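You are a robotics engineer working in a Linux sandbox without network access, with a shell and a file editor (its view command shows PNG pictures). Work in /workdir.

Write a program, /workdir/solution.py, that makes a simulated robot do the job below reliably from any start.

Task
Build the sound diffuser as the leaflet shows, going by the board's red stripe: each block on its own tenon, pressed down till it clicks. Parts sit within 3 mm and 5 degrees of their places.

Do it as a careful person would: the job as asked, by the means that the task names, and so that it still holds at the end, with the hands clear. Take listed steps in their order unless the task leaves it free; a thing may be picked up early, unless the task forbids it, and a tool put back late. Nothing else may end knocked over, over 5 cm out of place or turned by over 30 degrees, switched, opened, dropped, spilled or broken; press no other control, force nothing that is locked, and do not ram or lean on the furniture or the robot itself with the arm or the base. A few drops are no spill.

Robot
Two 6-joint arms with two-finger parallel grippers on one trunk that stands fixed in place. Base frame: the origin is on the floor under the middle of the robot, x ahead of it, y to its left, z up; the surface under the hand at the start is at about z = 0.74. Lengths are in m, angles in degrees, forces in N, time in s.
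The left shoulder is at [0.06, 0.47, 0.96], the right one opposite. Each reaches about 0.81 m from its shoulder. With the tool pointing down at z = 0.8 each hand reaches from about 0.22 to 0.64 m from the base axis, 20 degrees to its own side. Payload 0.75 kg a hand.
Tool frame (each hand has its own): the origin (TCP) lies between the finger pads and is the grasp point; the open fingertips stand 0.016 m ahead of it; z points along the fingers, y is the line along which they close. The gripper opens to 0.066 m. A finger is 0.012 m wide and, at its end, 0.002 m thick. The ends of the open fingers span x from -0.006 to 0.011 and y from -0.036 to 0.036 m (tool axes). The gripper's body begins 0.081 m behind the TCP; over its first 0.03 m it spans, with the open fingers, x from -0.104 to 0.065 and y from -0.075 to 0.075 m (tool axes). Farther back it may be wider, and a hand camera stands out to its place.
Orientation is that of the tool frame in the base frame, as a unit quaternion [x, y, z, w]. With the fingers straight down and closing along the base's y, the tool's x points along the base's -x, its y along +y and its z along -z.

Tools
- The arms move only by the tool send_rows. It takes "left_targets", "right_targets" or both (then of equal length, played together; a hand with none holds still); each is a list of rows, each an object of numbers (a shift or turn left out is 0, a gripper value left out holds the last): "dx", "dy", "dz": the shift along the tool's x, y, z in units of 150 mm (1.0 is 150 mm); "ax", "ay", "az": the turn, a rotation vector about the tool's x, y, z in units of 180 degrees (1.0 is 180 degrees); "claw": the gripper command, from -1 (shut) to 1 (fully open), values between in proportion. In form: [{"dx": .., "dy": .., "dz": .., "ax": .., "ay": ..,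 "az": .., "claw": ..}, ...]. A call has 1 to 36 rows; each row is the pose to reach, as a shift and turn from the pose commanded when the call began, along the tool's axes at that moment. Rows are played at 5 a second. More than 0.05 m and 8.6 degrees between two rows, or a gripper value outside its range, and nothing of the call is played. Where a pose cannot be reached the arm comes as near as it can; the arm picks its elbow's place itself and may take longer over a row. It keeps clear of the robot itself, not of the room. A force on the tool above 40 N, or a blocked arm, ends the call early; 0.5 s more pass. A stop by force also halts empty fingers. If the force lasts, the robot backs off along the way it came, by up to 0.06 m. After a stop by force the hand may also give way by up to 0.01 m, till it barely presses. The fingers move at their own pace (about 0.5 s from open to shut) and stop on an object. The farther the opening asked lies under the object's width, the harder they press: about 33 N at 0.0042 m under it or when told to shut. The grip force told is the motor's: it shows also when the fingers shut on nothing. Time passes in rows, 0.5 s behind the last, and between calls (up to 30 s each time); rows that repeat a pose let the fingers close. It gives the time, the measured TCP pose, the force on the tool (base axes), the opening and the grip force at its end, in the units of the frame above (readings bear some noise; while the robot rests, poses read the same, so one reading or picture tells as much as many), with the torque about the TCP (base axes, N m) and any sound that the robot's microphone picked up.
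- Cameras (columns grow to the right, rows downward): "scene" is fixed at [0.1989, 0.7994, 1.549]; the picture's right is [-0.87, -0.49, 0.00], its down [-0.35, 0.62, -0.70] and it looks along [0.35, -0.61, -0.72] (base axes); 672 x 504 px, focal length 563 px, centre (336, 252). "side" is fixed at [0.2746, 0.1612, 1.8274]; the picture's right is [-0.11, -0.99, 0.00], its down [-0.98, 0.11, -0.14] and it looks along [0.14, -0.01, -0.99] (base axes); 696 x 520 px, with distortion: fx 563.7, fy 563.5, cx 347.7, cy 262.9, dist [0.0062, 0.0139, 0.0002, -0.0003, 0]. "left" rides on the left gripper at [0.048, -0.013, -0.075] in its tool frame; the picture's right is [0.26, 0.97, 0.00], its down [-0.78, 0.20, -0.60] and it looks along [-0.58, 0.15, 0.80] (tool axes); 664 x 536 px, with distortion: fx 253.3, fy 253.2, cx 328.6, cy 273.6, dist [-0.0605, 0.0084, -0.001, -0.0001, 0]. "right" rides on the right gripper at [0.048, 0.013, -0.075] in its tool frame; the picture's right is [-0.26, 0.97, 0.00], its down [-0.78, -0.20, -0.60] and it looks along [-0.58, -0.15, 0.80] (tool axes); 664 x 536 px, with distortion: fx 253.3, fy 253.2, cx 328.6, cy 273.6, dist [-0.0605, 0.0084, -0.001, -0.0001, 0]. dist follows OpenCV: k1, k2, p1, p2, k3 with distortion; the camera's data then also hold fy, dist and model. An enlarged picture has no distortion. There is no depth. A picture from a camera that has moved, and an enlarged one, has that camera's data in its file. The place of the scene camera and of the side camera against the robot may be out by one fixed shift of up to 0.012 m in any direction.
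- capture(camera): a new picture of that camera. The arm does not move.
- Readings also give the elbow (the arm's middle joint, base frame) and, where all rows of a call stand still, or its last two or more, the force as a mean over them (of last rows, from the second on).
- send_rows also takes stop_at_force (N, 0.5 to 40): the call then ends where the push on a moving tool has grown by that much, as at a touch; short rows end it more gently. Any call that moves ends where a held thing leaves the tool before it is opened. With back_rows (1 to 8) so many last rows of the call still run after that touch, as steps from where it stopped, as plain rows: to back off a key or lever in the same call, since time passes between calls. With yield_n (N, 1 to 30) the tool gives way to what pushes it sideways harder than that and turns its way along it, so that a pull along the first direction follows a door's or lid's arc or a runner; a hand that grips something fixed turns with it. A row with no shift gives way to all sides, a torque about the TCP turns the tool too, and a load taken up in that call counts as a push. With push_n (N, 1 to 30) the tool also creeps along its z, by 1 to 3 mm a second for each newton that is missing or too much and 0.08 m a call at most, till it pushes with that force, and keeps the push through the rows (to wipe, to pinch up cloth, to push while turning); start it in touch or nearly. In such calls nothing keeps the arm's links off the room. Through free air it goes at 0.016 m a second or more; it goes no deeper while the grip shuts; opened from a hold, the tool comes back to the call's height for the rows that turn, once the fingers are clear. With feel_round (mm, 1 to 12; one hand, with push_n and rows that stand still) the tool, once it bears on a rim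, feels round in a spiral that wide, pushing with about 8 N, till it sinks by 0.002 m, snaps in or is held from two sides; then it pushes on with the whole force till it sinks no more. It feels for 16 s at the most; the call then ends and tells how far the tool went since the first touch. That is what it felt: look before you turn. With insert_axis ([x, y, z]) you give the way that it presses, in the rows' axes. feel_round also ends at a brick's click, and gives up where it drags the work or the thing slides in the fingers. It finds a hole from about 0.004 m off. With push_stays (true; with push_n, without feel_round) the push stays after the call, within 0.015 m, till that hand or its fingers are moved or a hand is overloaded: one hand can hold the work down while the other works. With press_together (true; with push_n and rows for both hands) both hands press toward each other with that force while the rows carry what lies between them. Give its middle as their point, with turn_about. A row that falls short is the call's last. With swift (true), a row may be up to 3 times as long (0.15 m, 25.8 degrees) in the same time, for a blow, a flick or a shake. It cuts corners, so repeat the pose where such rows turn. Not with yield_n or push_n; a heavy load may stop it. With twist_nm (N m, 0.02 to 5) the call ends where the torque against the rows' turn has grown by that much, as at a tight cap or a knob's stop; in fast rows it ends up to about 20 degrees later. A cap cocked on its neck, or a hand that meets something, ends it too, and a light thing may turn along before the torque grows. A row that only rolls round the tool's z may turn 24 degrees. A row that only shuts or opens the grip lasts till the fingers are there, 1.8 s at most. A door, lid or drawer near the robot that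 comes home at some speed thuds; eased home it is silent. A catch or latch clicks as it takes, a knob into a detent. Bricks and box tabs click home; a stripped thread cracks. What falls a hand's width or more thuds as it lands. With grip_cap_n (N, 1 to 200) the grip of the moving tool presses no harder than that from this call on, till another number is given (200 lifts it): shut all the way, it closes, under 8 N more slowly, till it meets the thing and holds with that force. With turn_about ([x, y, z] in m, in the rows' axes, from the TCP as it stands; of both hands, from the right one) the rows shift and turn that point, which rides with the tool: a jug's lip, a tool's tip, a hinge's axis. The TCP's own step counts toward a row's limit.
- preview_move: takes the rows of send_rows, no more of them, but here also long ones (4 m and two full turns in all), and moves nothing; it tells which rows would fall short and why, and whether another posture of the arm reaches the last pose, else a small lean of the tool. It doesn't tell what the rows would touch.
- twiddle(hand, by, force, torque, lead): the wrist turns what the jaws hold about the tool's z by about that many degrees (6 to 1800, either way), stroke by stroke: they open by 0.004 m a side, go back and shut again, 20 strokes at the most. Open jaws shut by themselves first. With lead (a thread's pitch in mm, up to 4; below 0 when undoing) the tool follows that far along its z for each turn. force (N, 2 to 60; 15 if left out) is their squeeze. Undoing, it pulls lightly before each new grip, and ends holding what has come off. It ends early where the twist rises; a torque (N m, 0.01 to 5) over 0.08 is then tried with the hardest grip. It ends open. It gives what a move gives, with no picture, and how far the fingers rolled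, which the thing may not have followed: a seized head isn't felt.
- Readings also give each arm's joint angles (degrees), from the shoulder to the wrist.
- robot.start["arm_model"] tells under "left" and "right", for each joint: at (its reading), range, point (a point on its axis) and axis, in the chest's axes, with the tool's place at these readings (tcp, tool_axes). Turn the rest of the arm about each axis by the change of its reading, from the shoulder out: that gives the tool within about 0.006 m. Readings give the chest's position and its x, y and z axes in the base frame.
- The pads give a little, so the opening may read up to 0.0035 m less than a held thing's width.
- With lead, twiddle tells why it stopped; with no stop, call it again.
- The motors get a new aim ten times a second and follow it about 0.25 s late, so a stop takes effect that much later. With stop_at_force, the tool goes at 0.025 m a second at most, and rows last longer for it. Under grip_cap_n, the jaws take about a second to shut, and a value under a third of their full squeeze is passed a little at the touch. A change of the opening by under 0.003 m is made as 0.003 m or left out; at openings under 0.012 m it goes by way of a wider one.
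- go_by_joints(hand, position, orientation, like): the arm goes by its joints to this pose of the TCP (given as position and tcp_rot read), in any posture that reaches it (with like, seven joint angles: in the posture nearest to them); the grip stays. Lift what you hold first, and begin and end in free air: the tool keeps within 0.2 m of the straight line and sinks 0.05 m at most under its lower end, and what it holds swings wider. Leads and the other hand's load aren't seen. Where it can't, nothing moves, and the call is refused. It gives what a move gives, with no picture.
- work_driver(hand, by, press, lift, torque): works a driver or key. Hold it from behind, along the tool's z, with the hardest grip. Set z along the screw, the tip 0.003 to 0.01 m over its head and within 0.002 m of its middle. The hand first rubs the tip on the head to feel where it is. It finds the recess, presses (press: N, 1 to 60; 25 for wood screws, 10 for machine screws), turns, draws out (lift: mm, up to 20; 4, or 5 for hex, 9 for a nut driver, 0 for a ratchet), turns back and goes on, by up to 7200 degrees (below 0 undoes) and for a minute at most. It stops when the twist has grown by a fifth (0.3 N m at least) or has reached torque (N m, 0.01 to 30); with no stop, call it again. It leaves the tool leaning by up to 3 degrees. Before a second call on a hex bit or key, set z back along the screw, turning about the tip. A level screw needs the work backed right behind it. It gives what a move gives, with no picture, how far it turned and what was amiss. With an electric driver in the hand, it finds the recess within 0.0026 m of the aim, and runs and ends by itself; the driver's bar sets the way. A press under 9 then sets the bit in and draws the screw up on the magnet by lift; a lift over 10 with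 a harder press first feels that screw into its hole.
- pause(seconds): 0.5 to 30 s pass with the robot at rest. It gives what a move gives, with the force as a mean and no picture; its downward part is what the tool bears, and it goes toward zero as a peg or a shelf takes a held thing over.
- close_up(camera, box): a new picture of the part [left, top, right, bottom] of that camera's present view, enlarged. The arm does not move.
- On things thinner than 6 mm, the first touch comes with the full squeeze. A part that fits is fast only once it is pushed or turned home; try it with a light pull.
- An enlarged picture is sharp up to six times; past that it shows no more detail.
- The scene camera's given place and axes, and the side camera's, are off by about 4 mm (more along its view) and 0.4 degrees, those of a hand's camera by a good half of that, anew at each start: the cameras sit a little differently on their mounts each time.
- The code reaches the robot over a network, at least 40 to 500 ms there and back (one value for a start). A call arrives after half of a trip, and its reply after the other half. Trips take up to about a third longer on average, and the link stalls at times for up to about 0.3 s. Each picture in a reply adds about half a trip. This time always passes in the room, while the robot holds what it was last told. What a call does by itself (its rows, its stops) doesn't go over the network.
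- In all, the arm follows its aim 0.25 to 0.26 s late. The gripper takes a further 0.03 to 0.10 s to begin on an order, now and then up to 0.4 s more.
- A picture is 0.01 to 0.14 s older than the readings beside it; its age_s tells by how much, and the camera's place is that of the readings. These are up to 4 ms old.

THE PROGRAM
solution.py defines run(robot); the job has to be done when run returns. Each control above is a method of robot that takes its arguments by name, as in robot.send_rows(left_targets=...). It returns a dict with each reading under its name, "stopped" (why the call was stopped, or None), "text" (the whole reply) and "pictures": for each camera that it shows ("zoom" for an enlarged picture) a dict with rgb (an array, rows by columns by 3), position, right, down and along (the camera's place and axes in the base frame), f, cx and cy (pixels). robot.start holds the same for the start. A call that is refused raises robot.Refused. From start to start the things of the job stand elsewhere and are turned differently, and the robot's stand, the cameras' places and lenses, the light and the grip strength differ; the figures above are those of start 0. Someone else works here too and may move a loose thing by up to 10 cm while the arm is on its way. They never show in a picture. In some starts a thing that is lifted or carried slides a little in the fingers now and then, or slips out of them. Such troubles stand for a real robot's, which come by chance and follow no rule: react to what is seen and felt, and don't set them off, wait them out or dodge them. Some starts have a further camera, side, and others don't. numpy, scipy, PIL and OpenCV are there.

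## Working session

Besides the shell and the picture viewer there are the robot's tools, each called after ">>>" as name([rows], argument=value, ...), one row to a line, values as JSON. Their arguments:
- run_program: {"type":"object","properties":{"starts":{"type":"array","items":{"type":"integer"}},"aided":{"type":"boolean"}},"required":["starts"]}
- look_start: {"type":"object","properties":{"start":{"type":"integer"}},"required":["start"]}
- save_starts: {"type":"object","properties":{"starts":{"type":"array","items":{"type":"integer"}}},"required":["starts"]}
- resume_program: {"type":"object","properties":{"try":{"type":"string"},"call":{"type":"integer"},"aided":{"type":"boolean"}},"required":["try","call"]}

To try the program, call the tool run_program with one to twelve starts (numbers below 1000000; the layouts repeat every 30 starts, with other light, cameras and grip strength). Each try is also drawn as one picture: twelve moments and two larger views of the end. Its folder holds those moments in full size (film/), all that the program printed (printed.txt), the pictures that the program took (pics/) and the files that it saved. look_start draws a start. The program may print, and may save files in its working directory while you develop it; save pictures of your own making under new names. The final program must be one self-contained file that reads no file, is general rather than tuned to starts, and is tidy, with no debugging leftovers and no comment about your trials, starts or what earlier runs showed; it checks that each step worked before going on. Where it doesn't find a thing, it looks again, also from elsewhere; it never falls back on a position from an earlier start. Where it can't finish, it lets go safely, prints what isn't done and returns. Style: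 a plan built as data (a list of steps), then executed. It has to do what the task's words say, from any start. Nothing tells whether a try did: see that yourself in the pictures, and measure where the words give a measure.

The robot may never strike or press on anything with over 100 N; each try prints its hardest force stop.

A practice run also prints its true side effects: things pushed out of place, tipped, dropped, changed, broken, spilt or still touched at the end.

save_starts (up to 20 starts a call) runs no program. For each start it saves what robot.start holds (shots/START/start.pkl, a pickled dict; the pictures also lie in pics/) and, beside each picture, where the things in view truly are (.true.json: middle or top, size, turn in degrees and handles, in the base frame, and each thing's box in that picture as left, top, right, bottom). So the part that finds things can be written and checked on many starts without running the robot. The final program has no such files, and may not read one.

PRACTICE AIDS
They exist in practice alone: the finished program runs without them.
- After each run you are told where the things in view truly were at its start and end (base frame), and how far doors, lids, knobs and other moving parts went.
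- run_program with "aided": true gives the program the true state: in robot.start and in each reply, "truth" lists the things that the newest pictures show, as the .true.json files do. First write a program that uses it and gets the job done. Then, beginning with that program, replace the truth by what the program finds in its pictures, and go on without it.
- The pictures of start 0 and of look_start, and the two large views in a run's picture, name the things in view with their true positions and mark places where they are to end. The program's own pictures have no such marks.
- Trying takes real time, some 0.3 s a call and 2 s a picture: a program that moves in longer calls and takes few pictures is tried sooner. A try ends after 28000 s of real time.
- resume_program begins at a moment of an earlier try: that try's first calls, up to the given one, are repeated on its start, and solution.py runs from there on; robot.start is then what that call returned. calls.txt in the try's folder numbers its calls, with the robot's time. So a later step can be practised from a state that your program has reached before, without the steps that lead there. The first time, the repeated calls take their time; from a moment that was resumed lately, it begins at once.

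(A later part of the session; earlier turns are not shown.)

```bash
cd /workdir && cat build.sh && wc -l src/* && cat src/80_job.py
```

```text
#!/bin/sh
# build.sh [extra files]: sources + dev + extras -> solution.py ; lib.py = sources only
cd /workdir; cat src/*.py > lib.py; cat lib.py "$@" > solution.py; python3 -m py_compile solution.py
   104 src/10_geometry.py
   228 src/20_arm.py
   177 src/30_things.py
   198 src/40_view.py
    81 src/50_board.py
    60 src/52_leaflet.py
   184 src/55_blocks.py
    82 src/60_ground.py
    76 src/62_strays.py
   243 src/65_planning.py
   172 src/70_bench.py
   475 src/80_job.py
  2080 total


# ---------------------------------------------------------------- the steps of the job

CALIBRATION_VIEWS = [(0.28, 0, 10), (0.24, 75, 0), (0.24, -75, 0), (0.2, 0, 25), (0.3, 135, 0), (0.3, -135, 0), (0.36, 100, 0), (0.36, -100, 0)]
FEELING_ROUND = np.array([(0, 0), (0, 0), (1.5, 0), (-1.5, 0), (0, 1.5), (0, -1.5), (3, 0), (-3, 0)]) * MM  # along the tool's x and y


class Job(Bench):
    def views_of_table(self, least_lean=0.0):
        """Yields pictures from the scene camera, then from the hands at one lookout after another."""
        yield View(self.robot.capture(camera="scene")["pictures"]["scene"])
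        for point in sorted(LOOKOUTS, key=lambda point: norm(point - (0.6, 0.2, TABLE))):
            view = self.look_at(self.arms["left" if point[1] > 0 else "right"], point, 0.33, 0, least_lean)
            if view:
                yield view

    def study_leaflet(self):
        for view in self.views_of_table(15 * DEG):
            self.pattern = read_leaflet(view)
            if self.pattern:
                return
        raise Trouble("the leaflet's view from above cannot be read")

    def find_board(self):
        """Finds the board whose tenons and stripe lie as the leaflet shows."""
        board = self.board or Board(None, self.pattern)
        for view in self.views_of_table():
            pose, score = search_board(view, board)
            if score > 0.42:
                board.pose, self.board = pose, board
                return
        raise Trouble("the board is nowhere to be seen")

    def calibrate_arms(self, *sides):
        """Learns where the arms truly are from their views of the board, and starts the map of the table anew."""
        sights, misfit = [], np.inf
        self.ground, self.blocks = Ground(), []
        for arm in (self.arms[side] for side in sides):
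            own = 0
            for distance, turn, lean in CALIBRATION_VIEWS:
                view = self.look_at(arm, self.board.pose[:3, 3], distance, turn * DEG, lean * DEG) if own < 4 else None
                if view and view.eye[2] - BOARD_TOP > 0.65 * norm(view.eye - self.board.pose[:3, 3]):
                    found = fit_board(view, self.board, search_board(view, self.board)[0], spread(10, 10, 4, 4), reach=5)
                    if found.support > 0.5:
                        own += 1
                        sights.append((arm, arm.q, view.pose, found))
                        self.board.pose, misfit = calibrate(sights, level(found.pose, BOARD_TOP))
            if own < 2 or misfit > 2.5:
                raise Trouble(f"the {arm.side} camera's views of the board do not agree")
        self.calibrated = [self.arms[side] for side in sides]

    def survey_round_board(self):
        x, y, _ = self.board.pose[:3, 3]
        for aside, ahead in ((0.13, x), (0.13, 0.31), (-0.13, 0.31), (-0.13, x - 0.05)):
            self.survey(np.array([ahead, y + aside, TABLE + 30 * MM]))

    def survey_table(self):
        for point in LOOKOUTS:
            self.survey(point)
        if self.missing():
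            self.take_stock(self.board.pose[:3, 3])

    def check_board(self):
        """Looks at the whole board, wherever it has got to."""
        arm = self.arms["left"]
        for turn in (0, 75 * DEG, -75 * DEG):
            view = self.look_at(arm, apply(self.board.pose, (0, 0, 0.03)), 0.3, turn)
            if view and self.follow_board(view, wide=True):
                return self.note_blocks(view, self.board.pose[:3, 3], 0.24)
            self.find_board()
        raise Trouble("the board cannot be made out")

    def draw_board(self):
        """Slides the board, by a tenon or a fitted block, into the left arm's easy reach."""
        arm, board = self.arms["left"], self.board
        for _ in range(3):
            self.check_board()
            shift = plan_drag(board, self.arms, self.relief(board))
            if shift is None:
                return
            cell, hold, opening = self.plan_pull(arm, shift)
            self.travel(arm, self.above(arm, board.pose @ hold, 50 * MM))
            arm.grip(opening)
            for height in (25 * MM, 18 * MM):
                found = self.follow_board(self.look(arm))
                if not found:
                    raise Trouble("the board is not where it was")
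                arm.move(self.above(arm, found.pose @ hold, height, 5 * MM))
            arm.move(found.pose @ hold, stride=10 * MM, free=False)
            arm.grip(0)
            if abs(arm.width - 2 * board.part(cell).half[0]) > 4 * MM:
                raise Trouble("the fingers missed the board")
            gripped = inv(arm.pose) @ board.pose
            try:
                arm.move(frame(p=shift) @ found.pose @ hold, stride=12 * MM, free=False)
            finally:
                board.pose = level(arm.pose @ gripped, BOARD_TOP)
            arm.move(arm.pose, free=False)
            arm.grip(opening)
            arm.move(self.above(arm, arm.pose, 40 * MM))
        self.check_board()

    def plan_pull(self, arm, shift):
        """(cell, tool pose in the board's axes, opening) for pulling the board along the shift."""
        board, options = self.board, []
        for cell in board.pattern:
            part, relief = board.part(cell), self.relief(cell)
            anchor = board.spot(cell, 2 * part.half[2] - (7 if cell in board.filled else -0.5) * MM)
            ahead, aside = board.pose[:3, :3] @ anchor @ np.array([shift, np.cross(shift, (0, 0, 1))]).T / norm(shift)
            for quarter, lean in itertools.product(QUARTERS, np.arange(0, 31, 10) * DEG):
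                R = quarter[:3, :3] @ rot_y(np.pi - lean)
                M = board.pose @ frame(R, anchor - R @ PAD)
                effort = working_effort(arm, M) + working_effort(arm, frame(p=shift) @ M)
                if effort < np.inf:
                    opening, cost = elbow_room(relief, M, 2 * part.half[0])
                    options.append((effort + cost + 40 * abs(aside) - 20 * ahead, cell, inv(board.pose) @ M, opening))
        if not options or min(option[0] for option in options) == np.inf:
            raise Trouble("there is nothing on the board that the hand can pull it by")
        return min(options, key=lambda option: option[0])[1:]

    def pick(self, block, grasp):
        """Takes the block up. Returns False, with nothing touched, if the grasp no longer suits how things lie."""
        arm, planned = grasp.arm, block.pose
        arm.tried.append(grasp.tool_at(planned))
        self.travel(arm, self.above(arm, grasp.tool_at(planned) @ frame(p=(0, 0, -45 * MM)), 25 * MM))
        arm.grip(FULL_OPENING)
        view = self.look(arm)
        self.note_blocks(view, block.at, 0.15)
        for height in (28 * MM, None):
            seen = refit(view, block, self.boxes(block), self.ground, trust=0.5)
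            if block not in self.blocks or seen.merit < 0.3:
                self.blocks = [other for other in self.blocks if other is not block]
                raise Trouble(f"the {block.kind} block is not where it was")
            block.pose = at_rest(seen, self.ground.floor_at(seen.at))
            opening, _ = elbow_room(self.relief(block), grasp.tool_at(block.pose), grasp.width)
            if not opening or norm(gap(block.pose, planned) / spread(12, 12, 10, 10)) > 1:
                return False
            goal = grasp.tool_at(seen.pose)
            if height:
                arm.move(self.above(arm, goal, height), stride=25 * MM)
                view = self.look(arm)
        arm.grip(opening)
        if norm(gap(goal, arm.pose)[:2]) > (opening - grasp.width) / 4:
            arm.move(self.above(arm, goal, 20 * MM, 0))
        arm.move(goal, stride=12 * MM, free=False)
        if arm.pose[2, 3] - goal[2, 3] > 2.5 * MM:
            arm.move(goal, free=False)
        if arm.pose[2, 3] - goal[2, 3] > 6 * MM:
            raise Trouble(f"the fingers did not get down round the {block.kind} block")
        middle = apply(inv(arm.pose), seen.at) * (1, 0, 1)
        arm.grip(0)
        if abs(arm.width - SIDE) > 3.5 * MM:
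            arm.grip(opening)
            raise Trouble(f"the fingers did not close on the {block.kind} block's flanks")
        self.blocks.remove(block)
        arm.held = Block(block.kind, frame(grasp.hold[:3, :3], middle), block.ends_known, merit=0.0)
        arm.move(self.above(arm, arm.pose, 40 * MM, 5 * MM), stride=15 * MM, free=False)
        return True

    def gauge(self, arm, view):
        """Measures how the block sits in the fingers, and returns its box in the base frame.

        The pose that was measured before is kept unless another one suits the picture clearly better.
        """
        if arm.width < SIDE - 6 * MM:
            raise Trouble(f"the {arm.held.kind} block has slipped out of the fingers")
        held, edges, view = arm.held, BLOCK_EDGES[arm.held.kind], view.between_fingers(arm.mount)
        others = [Box(inv(arm.pose) @ box.pose, box.half) for box in self.boxes() if norm(box.pose[:3, 3] - arm.pose[:3, 3]) < 0.15]
        as_before = fit(view, edges, held.pose, spread(0.3, 0.3, 0.2, 0.2), others, reach=2, faint=0.1).support if held.merit else 0
        doubt = np.array([3 * MM, 1 * MM, 3 * MM, 0.7 * DEG, 2 * DEG, 0.7 * DEG])
        best = None
        for x, z, turn in itertools.product((0, -4 * MM, 4 * MM), (0, 4 * MM, 8 * MM), (0, -7 * DEG, 7 * DEG)):
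            found = fit(view, edges, nudged(held.pose, np.array([x, 0, z, 0, turn, 0])), doubt, others, reach=6, faint=0.1)
            if best is None or found.support > best.support + 0.03:
                best = found
            if max(best.support, as_before) > min(0.8, (held.merit or 1) - 0.1):
                break
        if max(best.support, as_before) < 0.35:
            raise Trouble(f"the {held.kind} block cannot be made out in the fingers")
        if best.support > as_before + 0.1:
            held.pose, held.merit = best.pose, best.support
        return held.placed(arm.pose @ held.pose).box()

    def let_go(self, arm, opening, pose):
        arm.grip(opening)
        block, arm.held = arm.held.placed(pose), None
        return block

    def put_down(self, arm, pose):
        self.travel(arm, raised(pose @ inv(arm.held.pose), 25 * MM))
        self.gauge(arm, self.look(arm))
        goal = pose @ inv(arm.held.pose)
        opening, _ = elbow_room(self.relief(), goal, SIDE)
        if not opening or arm.links.effort(goal) == np.inf:
            raise Trouble(f"the {arm.held.kind} block has shifted in the fingers")
        arm.move(raised(goal, 10 * MM))
        arm.move(raised(goal, -4 * MM), stride=5 * MM, free=False)
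        if arm.pose[2, 3] - goal[2, 3] > 7 * MM:
            raise Trouble(f"the {arm.held.kind} block came down on something")
        self.blocks.append(self.let_go(arm, opening, pose))
        arm.move(self.above(arm, goal, 30 * MM), stride=15 * MM, free=False)

    def peer_at_ends(self, block):
        """Looks at a lying block from the side, for the end that has the socket."""
        for sign, turn in itertools.product((1, -1), (0, 90 * DEG, -90 * DEG)):
            for arm in self.nearest_arms(block.at):
                axis = block.pose[:3, 2] * (1, 1, 0)
                point = block.at + 0.11 * sign * axis * np.sign(axis @ (arm.links.shoulder - block.at))
                M = arm.outlook(point, 0.19, wrap(bearing(axis) + np.pi / 2 - arm.heading(point), np.pi) + turn)
                if M is not None and lean_of(M) < 30 * DEG and block in self.blocks and not block.ends_known:
                    self.travel(arm, self.above(arm, M, 0))
                    self.note_blocks(self.look(arm), block.at, 0.1)

    def best_grasp(self, blocks, cell):
        """(cost, block, grasp) for taking one of the blocks straight to the cell."""
        arm, options = self.arms["left"], [(np.inf, None, None)]
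        for block in (block for block in blocks if block.upright):
            relief = self.relief(block, cell)
            for grasp in grasps_on(block, arm, relief, FITTING_LEAN)[:8]:
                cost = grasp.cost + plan_fitting(arm, grasp.hold, self.board, cell, relief)[0] + 2 * (block.at[0] - 0.6)
                options.append((cost, block, grasp))
        return min(options, key=lambda option: option[0])

    def fetch(self, cell):
        """Ends with a block for the cell held upright in the left hand."""
        kind = self.board.pattern[cell]
        for patience in range(5, 21, 2):
            blocks = [block for block in self.blocks if block.kind == kind]
            if not blocks:
                raise Trouble(f"no {kind} block is in sight")
            cost, block, grasp = self.best_grasp(blocks, cell)
            if cost > patience and self.bring_nearer(blocks):
                continue
            if cost < np.inf:
                if self.pick(block, grasp):
                    return
            elif not (self.make_room(blocks) or self.dislodge(blocks)):
                break
        raise Trouble(f"no {kind} block can be brought within reach")

    def bring_nearer(self, blocks):
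        """Ferries, turns or stands up one of the blocks, if there is a way to."""
        for block in sorted(blocks, key=lambda block: block.at[0]):
            if not block.ends_known and abs(block.pose[2, 2]) < 0.7:
                self.peer_at_ends(block)
            move = plan_move(block, self.arms, self.relief(block)) if block in self.blocks else None
            if move:
                return self.carry(block, *move)
        return False

    def carry(self, block, grasp, pose):
        if self.pick(block, grasp):
            self.put_down(grasp.arm, pose)
        return True

    def make_room(self, blocks):
        """Takes away a block that stands close to one of these."""
        others = [other for other in self.blocks if other not in blocks]
        pairs = sorted(itertools.product(others, blocks), key=lambda pair: norm(pair[0].at - pair[1].at))
        return any(self.bring_nearer([other]) for other, block in pairs if norm(other.at - block.at) < 0.12)

    def dislodge(self, blocks):
        """Carries one of the blocks into the open as it lies, or else pushes it there."""
        for block in (block for block in blocks if block in self.blocks):
            move = plan_clearing(block, self.arms, self.relief(block))
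            if move and norm(move[1][:3, 3] - block.at) > 30 * MM:
                return self.carry(block, *move)
            shove = plan_shove(block, self.arms, self.relief(block), self.relief())
            if shove:
                arm, start, shift = shove
                arm.tried.append(start)
                self.travel(arm, self.above(arm, start, 25 * MM))
                arm.grip(0)
                self.blocks.remove(block)
                arm.move(start, shift @ start, stride=7 * MM, free=False)
                arm.move(self.above(arm, arm.pose, 50 * MM), stride=15 * MM, free=False)
                self.check_board()
                self.take_stock(apply(shift, block.at))
                return True
        return False

    def clear_board(self):
        """Takes away the loose blocks that have fallen on the board."""
        for _ in range(5):
            strays = [block for block in self.blocks if self.board.bears(block)]
            if not strays:
                return
            if not (self.bring_nearer(strays) or self.dislodge(strays)):
                break
        raise Trouble("a block that has fallen on the board cannot be taken off")

    def sight_seat(self, arm, cell, quarter):
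        """From one picture: the tool's pose with the block seated, and the nudge that its foot needs to get there."""
        view = self.look(arm)
        found = self.follow_board(view, [self.gauge(arm, view)])
        if not found:
            raise Trouble("the board is not where it was")
        seat = found.pose @ inv(self.board.pose) @ self.board.seat(cell).pose @ quarter
        foot = frame(p=(0, 0, -arm.held.height / 2))
        return seat @ inv(arm.held.pose), gap(seat @ foot, arm.pose @ arm.held.pose @ foot)

    def line_up(self, arm, cell, quarter, height, free):
        """Brings the block's foot to about this height over its seat; returns the tool's pose at the seat."""
        trim = np.zeros(3)
        for attempt in range(6):
            goal, miss = self.sight_seat(arm, cell, quarter)
            if norm(miss[:2]) < 3 * MM and norm(miss[3:]) < 2 * DEG and -miss[2] < height + 11 * MM:
                return goal
            trim[:2] += 0.5 * np.clip(miss[:2], -4 * MM, 4 * MM) * (attempt > 1)
            arm.move(raised(frame(p=trim) @ goal, height), stride=10 * MM, free=free)
        raise Trouble("the block cannot be lined up with its tenon")

    def sinks(self, arm, goal, edge):
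        """Lowers the block's foot past the edge, helping it down a chamfer, and tells whether it went by."""
        arm.move(raised(goal, edge - 5 * MM), stride=3 * MM, free=False)
        heights = [np.inf, np.inf, arm.pose[2, 3] - goal[2, 3]]
        while edge - 3.5 * MM < heights[-1] < heights[-3] - 0.4 * MM:
            arm.bear_down(9)
            heights.append(arm.pose[2, 3] - goal[2, 3])
        return heights[-1] < edge - 3.5 * MM

    def pass_edge(self, arm, cell, quarter, edge, free):
        """Takes the block down past an edge of this height, feeling round for the way if it lands on it."""
        trim = np.zeros(3)
        for x, y in FEELING_ROUND:
            goal = self.line_up(arm, cell, quarter, edge + 10 * MM, free)
            target = nudged(goal, np.r_[goal[:2, :2] @ (x, y), np.zeros(4)])
            arm.move(raised(frame(p=trim) @ target, edge + 4 * MM), stride=4 * MM, free=free)
            trim[:2] += 0.4 * gap(target, arm.pose)[:2]
            if self.sinks(arm, frame(p=trim) @ target, edge):
                return goal
            arm.move(raised(goal, edge + 12 * MM), stride=10 * MM, free=False)
        raise Trouble("the block does not go down into its place")

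    def seat_block(self, cell):
        """Lowers the held block between its neighbours onto the cell's tenon and lets go."""
        arm, edges = self.arms["left"], edges_round(self.board, cell)
        _, quarter, opening = plan_fitting(arm, arm.held.pose, self.board, cell, self.relief(cell))
        if quarter is None:
            raise Trouble("the cell is out of reach with this grasp")
        arm.tried.append(self.board.seat(cell).pose @ quarter @ inv(arm.held.pose))
        self.travel(arm, raised(arm.tried[-1], edges[0] + 22 * MM))
        arm.clicked = False
        for edge in edges:
            goal = self.pass_edge(arm, cell, quarter, edge, edge == edges[0])
        arm.move(goal, stride=3 * MM, free=False)
        _, miss = self.sight_seat(arm, cell, quarter)
        if not arm.clicked and (-miss[2] > 5.5 * MM or norm(miss[:2]) > 4 * MM):
            raise Trouble("the block has not gone onto its tenon")
        self.let_go(arm, min(opening, SIDE + 16 * MM), goal @ arm.held.pose)
        self.board.filled.add(cell)
        arm.move(raised(goal, 30 * MM), stride=12 * MM, free=False)

    def press_home(self, cell):
        """Presses the seated block straight down with the shut fingertips till it clicks."""
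        arm, block = self.arms["left"], self.board.seat(cell)
        top = apply(block.pose, (0, 0, block.height / 2 + MM))
        touch = tool_down(top, bearing(-arm.pose[:3, 0])) @ frame(p=-TIP)
        if arm.links.effort(raised(touch, 20 * MM)) == np.inf:
            raise Trouble("the cell is too far off to be pressed")
        if norm(gap(touch, arm.pose)[:2]) > 20 * MM:
            self.travel(arm, raised(touch, 25 * MM))
        arm.move(raised(touch, 12 * MM))
        arm.grip(0)
        if arm.width > 5 * MM:
            raise Trouble("the fingers closed on the block instead of over it")
        arm.move(raised(touch, -3 * MM), stride=6 * MM, free=False)
        for force in range(8, 25, 4):
            arm.bear_down(force)
            if arm.clicked or arm.force[2] > 31:
                break
        arm.move(raised(touch, 30 * MM), stride=20 * MM, free=False)
        arm.grip(FULL_OPENING)
        if not arm.clicked:
            raise Trouble("the block did not click")

    def fit_block(self, cell):
        if cell not in self.board.filled:
            self.fetch(cell)
            self.seat_block(cell)
        self.press_home(cell)
        for arm in self.arms.values():
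            arm.tried.clear()

    def inspect(self):
        """Checks that each cell shows the top of a block of its colour, at that block's height."""
        unchecked = set(self.board.pattern)
        for turn in (0, 90 * DEG, -90 * DEG):
            view = self.look_at(self.arms["left"], apply(self.board.pose, (0, 0, 0.04)), 0.28, turn)
            if view and self.follow_board(view, wide=True):
                for cell in list(unchecked):
                    top = top_points(self.board.seat(cell))
                    top = top[view.sees(top) & ~hidden(view.eye, top, self.boxes(cell), -0.5 * MM)]
                    if len(top) > 4 and sample(view.likeness(self.board.pattern[cell]), view.pixels(top)).mean() > 0.35:
                        unchecked.remove(cell)
            if not unchecked:
                return
        raise Trouble(f"the cells {sorted(unchecked)} do not look as the leaflet shows")

    def free_hands(self):
        """Lifts the hands off whatever they touch and puts down what they hold."""
        for arm in (arm for arm in self.arms.values() if arm not in self.parked):
            if arm.held and arm.width < SIDE - 6 * MM:
                arm.held = None
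            if not arm.held and arm.opening < arm.width - 5 * MM:
                arm.grip(min(arm.width + 12 * MM, FULL_OPENING))
            arm.move(self.above(arm, arm.pose, 30 * MM), stride=15 * MM, free=False)
            if arm.held:
                self.gauge(arm, self.look(arm))
                block = arm.held.placed(arm.pose @ arm.held.pose)
                move = plan_move(block, self.arms, self.relief(), Grasp(arm, arm.held.pose))
                if not move:
                    raise Trouble("there is no room to put the block down")
                self.put_down(arm, move[1])

    def recover(self):
        """Frees the hands after a trouble and looks at what has changed."""
        places = [arm.pose[:3, 3] for arm in self.arms.values() if arm not in self.parked]
        self.free_hands()
        if self.calibrated:
            self.check_board()
            if len(self.calibrated) == len(self.arms) and places:
                self.take_stock(places[0])
                self.clear_board()
            if self.board.filled != set(self.board.pattern):
                self.draw_board()

    def rest(self):
        for arm in self.arms.values():
            self.park(arm)


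# ---------------------------------------------------------------- the plan

PREPARATION = [
    ("read the leaflet", Job.study_leaflet),
    ("find the board", Job.find_board),
    ("calibrate the left arm", Job.calibrate_arms, "left"),
    ("look round the board", Job.survey_round_board),
    ("draw the board into reach", Job.draw_board),
    ("calibrate both arms", Job.calibrate_arms, "left", "right"),
    ("find the blocks", Job.survey_table),
]
CLOSING = [("put down what is held", Job.free_hands), ("take the hands clear", Job.rest)]


def assembly(pattern):
    """One step for each block, lowest kind first, as the leaflet orders them."""
    cells = [cell for kind in HEIGHTS for cell in CELLS if pattern.get(cell) == kind]
    steps = [(f"fit the {pattern[c]} block in row {c[0] + 1}, column {c[1] + 1}", Job.fit_block, c) for c in cells]
    return steps + [("check the finished diffuser", Job.inspect)]


def execute(job, plan, attempts=8):
    """Carries out the steps in order and returns those that are not done."""
    for index, (name, step, *arguments) in enumerate(plan):
        for attempt in range(attempts):
            try:
                if attempt:
                    job.recover()
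                step(job, *arguments)
                break
            except (Trouble, job.robot.Refused) as trouble:
                print(f"{name}: {trouble}")
        else:
            return plan[index:]
    return []


def run(robot):
    job = Job(robot)
    undone = execute(job, PREPARATION) or execute(job, assembly(job.pattern))
    undone += execute(job, CLOSING)
    print("Not done: " + "; ".join(step[0] for step in undone) if undone else "All blocks are fitted and have clicked.")
```

```bash
cd /workdir && cat src/10_geometry.py src/20_arm.py src/30_things.py
```

```text
import copy
import itertools
from dataclasses import dataclass, field

import cv2
import numpy as np
from scipy.spatial.transform import Rotation

MM = 0.001
DEG = np.pi / 180


class Trouble(Exception):
    """A step did not come off; the message says what was seen or felt."""


# ---------------------------------------------------------------- geometry


def rot(vector):
    return cv2.Rodrigues(np.array(vector, float))[0]


def rot_y(angle):
    c, s = np.cos(angle), np.sin(angle)
    return np.array([[c, 0, s], [0, 1, 0], [-s, 0, c]])


def rot_z(angle):
    c, s = np.cos(angle), np.sin(angle)
    return np.array([[c, -s, 0], [s, c, 0], [0, 0, 1]])


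def rotvec(R):
    return Rotation.from_matrix(R).as_rotvec()


def frame(R=np.eye(3), p=(0, 0, 0)):
    M = np.eye(4)
    M[:3, :3], M[:3, 3] = R, p
    return M


def inv(M):
    return frame(M[:3, :3].T, -M[:3, :3].T @ M[:3, 3])


def apply(M, points):
    return np.asarray(points) @ M[:3, :3].T + M[:3, 3]


def apply_each(poses, points):
    return points @ poses[:, :3, :3].transpose(0, 2, 1) + poses[:, None, :3, 3]


def raised(M, dz):
    return frame(p=(0, 0, dz)) @ M


def nudged(M, twist):
    """M shifted by twist[:3] and turned about its own origin by twist[3:], in its parent's axes."""
    return frame(rot(twist[3:]) @ M[:3, :3], M[:3, 3] + twist[:3])


def gap(A, B):
    """The twist that nudges B onto A."""
    return np.r_[A[:3, 3] - B[:3, 3], rotvec(A[:3, :3] @ B[:3, :3].T)]


def lever(offset):
    """Turns a twist about one point into the same motion about the point at this offset."""
    L = np.eye(6)
    L[:3, 3:] = np.cross(np.eye(3), offset).T
    return L


def spread(xy, z, tilt, yaw):
    """A twist's worth of doubt, from millimetres and degrees."""
    return np.array([xy * MM, xy * MM, z * MM, tilt * DEG, tilt * DEG, yaw * DEG])


def yaw_of(M):
    return np.arctan2(M[1, 0], M[0, 0])


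def tilt_of(M):
    return np.arccos(np.clip(M[2, 2], -1, 1))


def wrap(angle, period=2 * np.pi):
    return (angle + period / 2) % period - period / 2


def norm(v):
    return np.linalg.norm(v, axis=-1)


def bearing(v):
    return np.arctan2(v[..., 1], v[..., 0])


def tool_down(p, yaw):
    """Tool pose at p with the fingers straight down and the camera looking along the heading yaw."""
    return frame(rot_z(yaw) @ rot_y(np.pi), p)


# ---------------------------------------------------------------- the arms

JOINTS = [0, 1, 3, 4, 5, 6]
FULL_OPENING = 66 * MM


class Linkage:
    """Closed-form kinematics of a six-joint arm with a spherical wrist."""

    def __init__(self, start, side):
        model = start["arm_model"][side]
        points = np.array(model["point"]) + start["chest position"]
        tcp = np.add(model["tcp"], start["chest position"])
        self.shoulder, elbow, wrist = points[1], points[3], points[5]
        self.upper, self.fore, self.hand = norm(elbow - self.shoulder), norm(wrist - elbow), norm(tcp - wrist)
        self.bend = np.arccos((elbow - self.shoulder)[2] / self.upper) - model["at"][1] * DEG
        mirror = np.sign(model["axis"][0][2])
        self.signs = np.array([mirror, 1, 1, mirror, 1, mirror])
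        self.low, self.high = np.array(model["range"])[JOINTS].T * DEG + [[3 * DEG], [-3 * DEG]]
        self.low[2:5], self.high[3] = (self.bend + 22 * DEG, -100 * DEG, 12 * DEG), 100 * DEG

    def pose(self, q):
        base = rot_z(q[0])
        forearm = base @ rot_y(q[1] + q[2])
        R = forearm @ rot_z(q[3]) @ rot_y(q[4]) @ rot_z(q[5])
        upper = base @ rot_y(q[1] + self.bend)
        return frame(R, self.shoulder + self.upper * upper[:, 2] + self.fore * forearm[:, 2] + self.hand * R[:, 2])

    def overhang(self, q):
        """How far out from the shoulder the hand's weight hangs."""
        upper, fore, hand = (q[..., 1] + angle for angle in (self.bend, q[..., 2], q[..., 2] + q[..., 4] * np.cos(q[..., 3])))
        return self.upper * np.sin(upper) + self.fore * np.sin(fore) + 0.4 * self.hand * np.sin(hand)

    def jacobian(self, q):
        here = self.pose(q)
        return np.array([gap(self.pose(q + 1e-5 * unit), here) for unit in np.eye(6)]).T / 1e-5

    def joints(self, M):
        """The joint angles for a pose, or for each in a stack of poses."""
        d = M[..., :3, 3] - self.hand * M[..., :3, 2] - self.shoulder
        cosine = (norm(d) ** 2 - self.upper**2 - self.fore**2) / (2 * self.upper * self.fore)
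        elbow = np.arccos(np.clip(cosine, -1, 1))
        inner = np.arctan2(self.fore * np.sin(elbow), self.upper + self.fore * np.cos(elbow))
        base, upper = bearing(d), np.arctan2(norm(d[..., :2]), d[..., 2]) - inner
        x, y, z = np.moveaxis(M[..., :3, :3], (-2, -1), (0, 1))
        x, y = np.cos(base) * x + np.sin(base) * y, np.cos(base) * y - np.sin(base) * x
        x, z = np.cos(upper + elbow) * x - np.sin(upper + elbow) * z, np.cos(upper + elbow) * z + np.sin(upper + elbow) * x
        wrist = np.arctan2(y[2], x[2]), np.arccos(np.clip(z[2], -1, 1)), np.arctan2(z[1], -z[0])
        return np.stack([base, upper - self.bend, elbow + self.bend, *wrist], -1)

    def effort(self, M):
        """How awkward a pose is: infinite out of reach, and higher near the joints' limits."""
        q = self.joints(M)
        spare = np.minimum(q - self.low, self.high - q) / (np.array([10, 10, 40, 40, 20, 30]) * DEG)
        strain = 5 * np.maximum(1 - spare, 0) ** 2 + (q / (np.array([720, 720, 720, 120, 720, 240]) * DEG)) ** 2
        return np.where(spare.min(-1) > 0.1, strain.sum(-1), np.inf)


class Slack:
    """How far each joint stays from its aim: a sag, and friction against the way it last went.

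    Rows count from the commanded pose, which is never told, so a Kalman filter follows all three.
    """

    SCATTER = np.array([0.12, 0.2, 0.26, 0.16, 0.23, 0.22]) * DEG

    def __init__(self, links, q):
        self.links = links
        self.sag = np.array([0, 1.1, 0.3, 0, 0.05, 0]) * DEG
        self.friction = np.array([0.14, 1.0, 0.4, 0.12, 0.2, 0.19]) * DEG
        self.doubt = np.diag(np.r_[self.SCATTER / 2, self.friction / 4, np.zeros(6)] ** 2)
        self.restart(self.aim(q, 0))

    def restart(self, q):
        """Takes the commanded pose to be roughly that of these joint angles."""
        self.commanded = self.links.pose(q)
        self.doubt[12:], self.doubt[:, 12:] = 0, 0
        self.doubt[12:, 12:] = np.diag(spread(4, 7, 0.8, 0.5) ** 2)

    def loaded(self, q):
        """Sag and friction in this posture: the shoulder's grow as the arm reaches out."""
        extra = (self.links.overhang(q) - 0.4)[..., None] * np.eye(6)[1]
        return self.sag + 3.4 * DEG * extra, self.friction + 1.8 * DEG * extra

    def aim(self, q, way):
        sag, friction = self.loaded(q)
        return q - sag + friction * way

    def command(self, M):
        carry = np.eye(18)
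        carry[12:, 12:] = lever(M[:3, 3] - self.commanded[:3, 3])
        self.commanded, self.doubt = M, carry @ self.doubt @ carry.T

    def learn(self, q, way, travel):
        """Takes in where a free move ended; way is 0 for a joint that tells nothing."""
        self.doubt += np.diag(np.r_[self.SCATTER / 2, self.friction / 10, spread(0.2, 0.2, 0.02, 0.02)] ** 2) * (0.002 + travel**2)
        H = np.c_[np.eye(6), -np.diag(way), np.linalg.inv(self.links.jacobian(q))] * abs(way)[:, None]
        miss = np.clip((self.aim(q, way) - self.links.joints(self.commanded)) * abs(way), -1.5 * DEG, 1.5 * DEG)
        gain = self.doubt @ H.T @ np.linalg.inv(H @ self.doubt @ H.T + np.diag(self.SCATTER**2))
        step = gain @ miss
        self.doubt -= gain @ H @ self.doubt
        self.sag, self.friction = self.sag + step[:6], np.maximum(self.friction + step[6:12], 0.05 * DEG)
        self.commanded = nudged(self.commanded, step[12:])


def camera_pose(picture):
    axes = np.stack([picture["right"], picture["down"], picture["along"]], 1)
    return frame(Rotation.from_matrix(axes).as_matrix(), picture["position"])


class Arm:
    """One arm. Poses given to it and by it are true poses: readings corrected by the joint offsets."""

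    STIFFNESS = np.array([100, 265, 227, 100, 100, 30])  # N m a radian

    def __init__(self, robot, side):
        self.robot, self.side = robot, side
        self.links = Linkage(robot.start, side)
        self.offsets = np.zeros(6)
        self.take(robot.start)
        self.slack = Slack(self.links, self.q)
        self.mount = self.mount_as_told = inv(self.pose) @ camera_pose(robot.start["pictures"][side])
        self.opening = FULL_OPENING
        self.held = None  # the block in the fingers, its pose in tool axes
        self.clicked = False
        self.tried = []  # poses worked at since the last block clicked
        self.table_tones = []  # as its camera has seen them

    def take(self, reply):
        self.q = np.array(reply[self.side + "_joint angles"])[JOINTS] * self.links.signs * DEG
        self.sharpen(frame(Rotation.from_quat(reply[self.side + "_tcp_rot"]).as_matrix(), reply[self.side + "_position"]))
        self.width = reply[self.side + "_grip_width"]
        self.force = np.array(reply[self.side + "_ft_force"])

    def listen(self, reply):
        self.clicked |= any(word in str(reply.get("heard")) for word in ("snap", "click"))

    def sharpen(self, told, doubt=0.035 * DEG):
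        """Improves the joint readings, which are off by about doubt, from a told pose of the tool."""
        weight = doubt / np.repeat([0.12 * MM, 0.055 * DEG], 3)
        J = self.links.jacobian(self.q) * weight[:, None]
        self.q = self.q + np.linalg.solve(J.T @ J + np.eye(6), J.T @ (gap(told, self.links.pose(self.q)) * weight))

    @property
    def pose(self):
        return self.links.pose(self.q + self.offsets)

    def route(self, goals, stride):
        """Joint readings, one set a row, along straight lines through the goals."""
        rows, start = [], self.pose
        for goal in goals:
            a, b = self.links.joints(start), self.links.joints(goal)
            turn = abs(b - a) @ [1, 0, 0, 1, 0, 1] + abs((b - a) @ [0, 1, 1, 0, 1, 0])
            fine = int(turn / (2 * DEG)) + 2
            Rs = [self.links.pose(a + (b - a) * t)[:3, :3] for t in np.linspace(0, 1, fine)]
            swing = sum(norm(rotvec(R.T @ S)) for R, S in zip(Rs, Rs[1:]))
            count = int(max(norm(goal[:3, 3] - start[:3, 3]) / stride, swing / (7 * DEG))) + 1
            for t in np.arange(1, count + 1) / count:
                R = self.links.pose(a + (b - a) * t)[:3, :3]
                rows.append(self.links.joints(frame(R, start[:3, 3] * (1 - t) + goal[:3, 3] * t)) - self.offsets)
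            start = goal
        return np.array(rows)

    def play(self, poses):
        """Sends commanded poses, adding rows where two lie too far apart."""
        rows, last = [], self.slack.commanded
        for M in poses:
            step = gap(M, last)
            count = int(max(norm(step[:3]) / (49 * MM), norm(step[3:]) / (8.4 * DEG))) + 1
            rows += [nudged(last, step * (i + 1) / count) for i in range(count)]
            last = M
        claw = 2 * self.opening / FULL_OPENING - 1
        for first in range(0, len(rows), 36):
            targets = []
            for M in rows[first : first + 36]:
                D = inv(self.slack.commanded) @ M
                values = np.r_[D[:3, 3] / 0.15, rotvec(D[:3, :3]) / np.pi, claw]
                targets.append(dict(zip(("dx", "dy", "dz", "ax", "ay", "az", "claw"), values.tolist())))
            reply = self.robot.send_rows(**{self.side + "_targets": targets})
            self.take(reply)
            self.slack.command(M)
            self.listen(reply)
            if reply["stopped"]:
                self.slack.restart(self.q)
                raise Trouble(reply["stopped"])
            if "out of reach" in reply["text"]:
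                self.slack.restart(self.slack.aim(self.q, 0))

    def move(self, *goals, stride=40 * MM, free=True):
        """Goes through the goals, aiming past each joint's friction. free: nothing is in touch."""
        before = self.q
        rows = self.route(goals, stride)
        steps = np.diff(np.vstack([before, rows]), axis=0)
        aims = self.slack.aim(rows, np.clip(steps / (0.06 * DEG), -1, 1))
        self.play([self.links.pose(q) for q in (*aims, aims[-1])])
        if free:
            gentle = (abs(steps[-1]) > 0.06 * DEG) & (abs(steps[-1]) < 4 * DEG)
            went = (self.q - before) * np.sign(steps[-1])
            sliding = gentle & ((went > 0.1 * DEG) | (abs(steps[-3:].sum(0)) > DEG))
            self.slack.learn(self.q, np.sign(steps[-1]) * sliding, norm(self.q[:3] - before[:3]))

    def bear_down(self, force):
        """Aims each joint just so far past where it stands that the tool pushes straight down with this force."""
        torque = -force * self.links.jacobian(self.q)[2]
        aim = self.slack.aim(self.q + torque / self.STIFFNESS, np.sign(torque) * (abs(torque) > 0.5))
        self.play([self.links.pose(aim)] * 2)

    def grip(self, opening):
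        self.opening = opening
        self.play([self.slack.commanded])

    def heading(self, point):
        return bearing(point - self.links.shoulder)

    def outlook(self, point, distance, turn=0.0, least_lean=0.0):
        """A pose from which the hand camera sees the point clear of the fingers, or None.

        The tool leans away from the shoulder as far as it must, and is rolled by turn.
        """
        ray = np.array([-np.sin(12 * DEG), 0, np.cos(12 * DEG)])
        for lean in np.arange(least_lean, 61 * DEG, 5 * DEG):
            R = rot_z(self.heading(point)) @ rot_y(np.pi - lean) @ rot_z(-turn)
            M = frame(R, point - R @ (distance * ray + self.mount[:3, 3]))
            if self.links.effort(M) < 2.5:
                return M
        return None


# ---------------------------------------------------------------- the things

TABLE = 740 * MM
TRAY_FLOOR = TABLE + 4 * MM
TRAY_RIM = TABLE + 16 * MM
BOARD_TOP = TABLE + 22 * MM
WORKSPACE = np.array([[0.18, -0.45], [0.74, 0.74]])  # it begins at the robot's stand

SIDE = 35 * MM
PITCH = 37 * MM
TENON_SIDE, TENON_HEIGHT = 16 * MM, 11 * MM
HEIGHTS = {"cream": 24 * MM, "teal": 48 * MM, "orange": 72 * MM, "black": 96 * MM}  # in the leaflet's order
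CELLS = list(itertools.product(range(5), range(5)))  # (row, column); the stripe runs along row 4
CORNERS = np.array(list(itertools.product((-1, 1), repeat=3)))


@dataclass(eq=False)
class Box:
    pose: np.ndarray  # of its middle
    half: np.ndarray
    colour: str = "grey"

    def corners(self):
        return apply(self.pose, CORNERS * self.half)


def standing_box(pose, x, y, z, colour):
    """The box that spans these (low, high) ranges in the given frame."""
    spans = np.array([x, y, z])
    return Box(pose @ frame(p=spans.mean(1)), np.diff(spans)[:, 0] / 2, colour)


def edges_of(rings, rounding=0.0, creases=False, spacing=2 * MM):
    """Points on the edges of a solid made of stacked rectangles (half x, half y, z).

    A row holds the point, its edge's direction, the two faces' normals, and (rounding, creases, spacing).
    """
    V = np.array([[(-x, -y, z), (x, -y, z), (x, y, z), (-x, y, z)] for x, y, z in rings])
    sides = np.cross(np.roll(V, -1, 1)[:-1] - V[:-1], V[1:] - V[:-1])
    N = np.vstack([[[(0, 0, -1)] * 4], sides / norm(sides)[..., None], [[(0, 0, 1)] * 4]])
    lines = [(V[i, j], V[i, (j + 1) % 4], N[i, j], N[i + 1, j]) for i in range(len(V)) for j in range(4)]
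    lines += [(V[i - 1, j], V[i, j], N[i, j], N[i, j - 1]) for i in range(1, len(V)) for j in range(4)]
    rows = []
    for a, b, one, other in lines:
        count = int(norm(b - a) / spacing)
        for t in np.arange(1, count) / max(count, 1):
            rows.append((a + (b - a) * t, (b - a) / norm(b - a), one, other, (rounding, creases, spacing)))
    return np.array(rows)


def block_edges(height, rounding=0.8 * MM):
    x, z = SIDE / 2 - rounding, height / 2 - rounding
    return edges_of([(x, x, -z), (x, x, z)], rounding, True, 2.5 * MM)


def shifted(edges, p):
    return edges + np.vstack([p, np.zeros((4, 3))])


BLOCK_EDGES = {kind: block_edges(height) for kind, height in HEIGHTS.items()}
TENON_EDGES = edges_of(np.array([(8, 8, 0), (8, 8, 8.8), (6.5, 6.5, 11)]) * MM)
STRIPE_MIDDLE = np.array([0, -104.3, 0]) * MM
STRIPE_EDGES = shifted(edges_of(np.array([(90.5, 4, 0), (90.5, 4, 0.2)]) * MM, spacing=3 * MM), STRIPE_MIDDLE)


@dataclass(eq=False)
class Block:
    """Its pose is that of its middle, with z pointing from the socket end to the plain end."""

    kind: str
    pose: np.ndarray
    ends_known: bool = False
    merit: float = 1.0  # how well the picture that last showed it bore it out

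    @property
    def height(self):
        return HEIGHTS[self.kind]

    @property
    def at(self):
        return self.pose[:3, 3]

    @property
    def upright(self):
        return tilt_of(self.pose) < 20 * DEG

    def box(self):
        return Box(self.pose, np.array([SIDE, SIDE, self.height]) / 2, self.kind)

    def placed(self, pose):
        return Block(self.kind, pose, self.ends_known, self.merit)


@dataclass(eq=False)
class Board:
    """Its pose is that of the middle cell on its top face, with y pointing away from the stripe."""

    pose: np.ndarray
    pattern: dict  # cell: kind of block
    filled: set = field(default_factory=set)

    @staticmethod
    def spot(cell, z=0.0):
        return np.array([(cell[1] - 2) * PITCH, (2 - cell[0]) * PITCH, z])

    def seat(self, cell):
        """The block of this cell as it stands when it is home."""
        kind = self.pattern[cell]
        return Block(kind, self.pose @ frame(p=self.spot(cell, HEIGHTS[kind] / 2)), True)

    def slab(self):
        return standing_box(self.pose, (-0.1, 0.1), (-0.112, 0.1), (TABLE - BOARD_TOP, 0), "grey")

    def part(self, cell):
        if cell in self.filled:
            return self.seat(cell).box()
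        span = (-TENON_SIDE / 2, TENON_SIDE / 2)
        return standing_box(self.pose @ frame(p=self.spot(cell)), span, span, (0, TENON_HEIGHT), "wood")

    def parts(self):
        return [self.part(cell) for cell in self.pattern]

    def bears(self, block):
        """Whether a loose block lies on the cells, or leans over them."""
        points = apply(inv(self.pose), np.vstack([block.box().corners(), block.at]))
        return bool(np.any(abs(points[:, :2]).max(1) < 2.5 * PITCH))

    def edges(self):
        rows = [STRIPE_EDGES]
        for cell, kind in self.pattern.items():
            if cell in self.filled:
                rows.append(shifted(BLOCK_EDGES[kind], self.spot(cell, HEIGHTS[kind] / 2)))
            else:
                rows.append(shifted(TENON_EDGES, self.spot(cell)))
        return np.vstack(rows)


# A finger as cross-sections in tool axes: z, x from, x to, and y from, y to beyond half the opening.
FINGER = np.array([(16, -1.5, 9.5, 0, 2.5), (-35, -21, 20, 4, 24), (-52, -27, 28, 6, 29), (-76, -22, 22, 6, 29)]) * MM


def finger_corners(opening, sign):
    return np.array([(x, sign * (opening / 2 + y), z) for z, *s in FINGER for x in s[:2] for y in s[2:]])


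def loft(sections, spacing):
    """Points over the solid whose cross-sections are (z, x from, x to, y from, y to)."""
    points = []
    for one, other in zip(sections, sections[1:]):
        for z, x0, x1, y0, y1 in np.linspace(one, other, int(abs(other[0] - one[0]) / spacing) + 2):
            xs, ys = (np.linspace(a, b, int((b - a) / spacing) + 2) for a, b in ((x0, x1), (y0, y1)))
            points += itertools.product(xs, ys, [z])
    return np.array(points)


FINGER_POINTS = loft(FINGER, 8 * MM)
PALM = [(-76, -35, 30, -75, 75), (-111, -35, 30, -75, 75)]
CAMERA = [(-70, 30, 68, -30, 30), (-111, 30, 68, -30, 30)]
BRACKET = [(-81, -104, -35, -28, 28), (-140, -104, -35, -28, 28)]
WRIST = [(-111, -35, 35, -40, 40), (-230, -35, 35, -35, 35)]
BODY_POINTS, BODY_SKETCH = (np.vstack([loft(np.array(part) * MM, step * MM) for part in (PALM, CAMERA, BRACKET, WRIST)]) for step in (20, 75))


def finger_points(opening):
    finger = FINGER_POINTS + (0, opening / 2, 0)
    return np.vstack([finger, finger * (1, -1, 1)])


def hand_points(opening, held=None):
    """Points over the gripper, and the block that it holds, in tool axes."""
    points = [finger_points(opening), BODY_POINTS]
    if held:
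        x, y, z = held.box().half
        points.append(apply(held.pose, loft(np.array([(-z, -x, x, -y, y), (z, -x, x, -y, y)]), 12 * MM)))
    return np.vstack(points)
```

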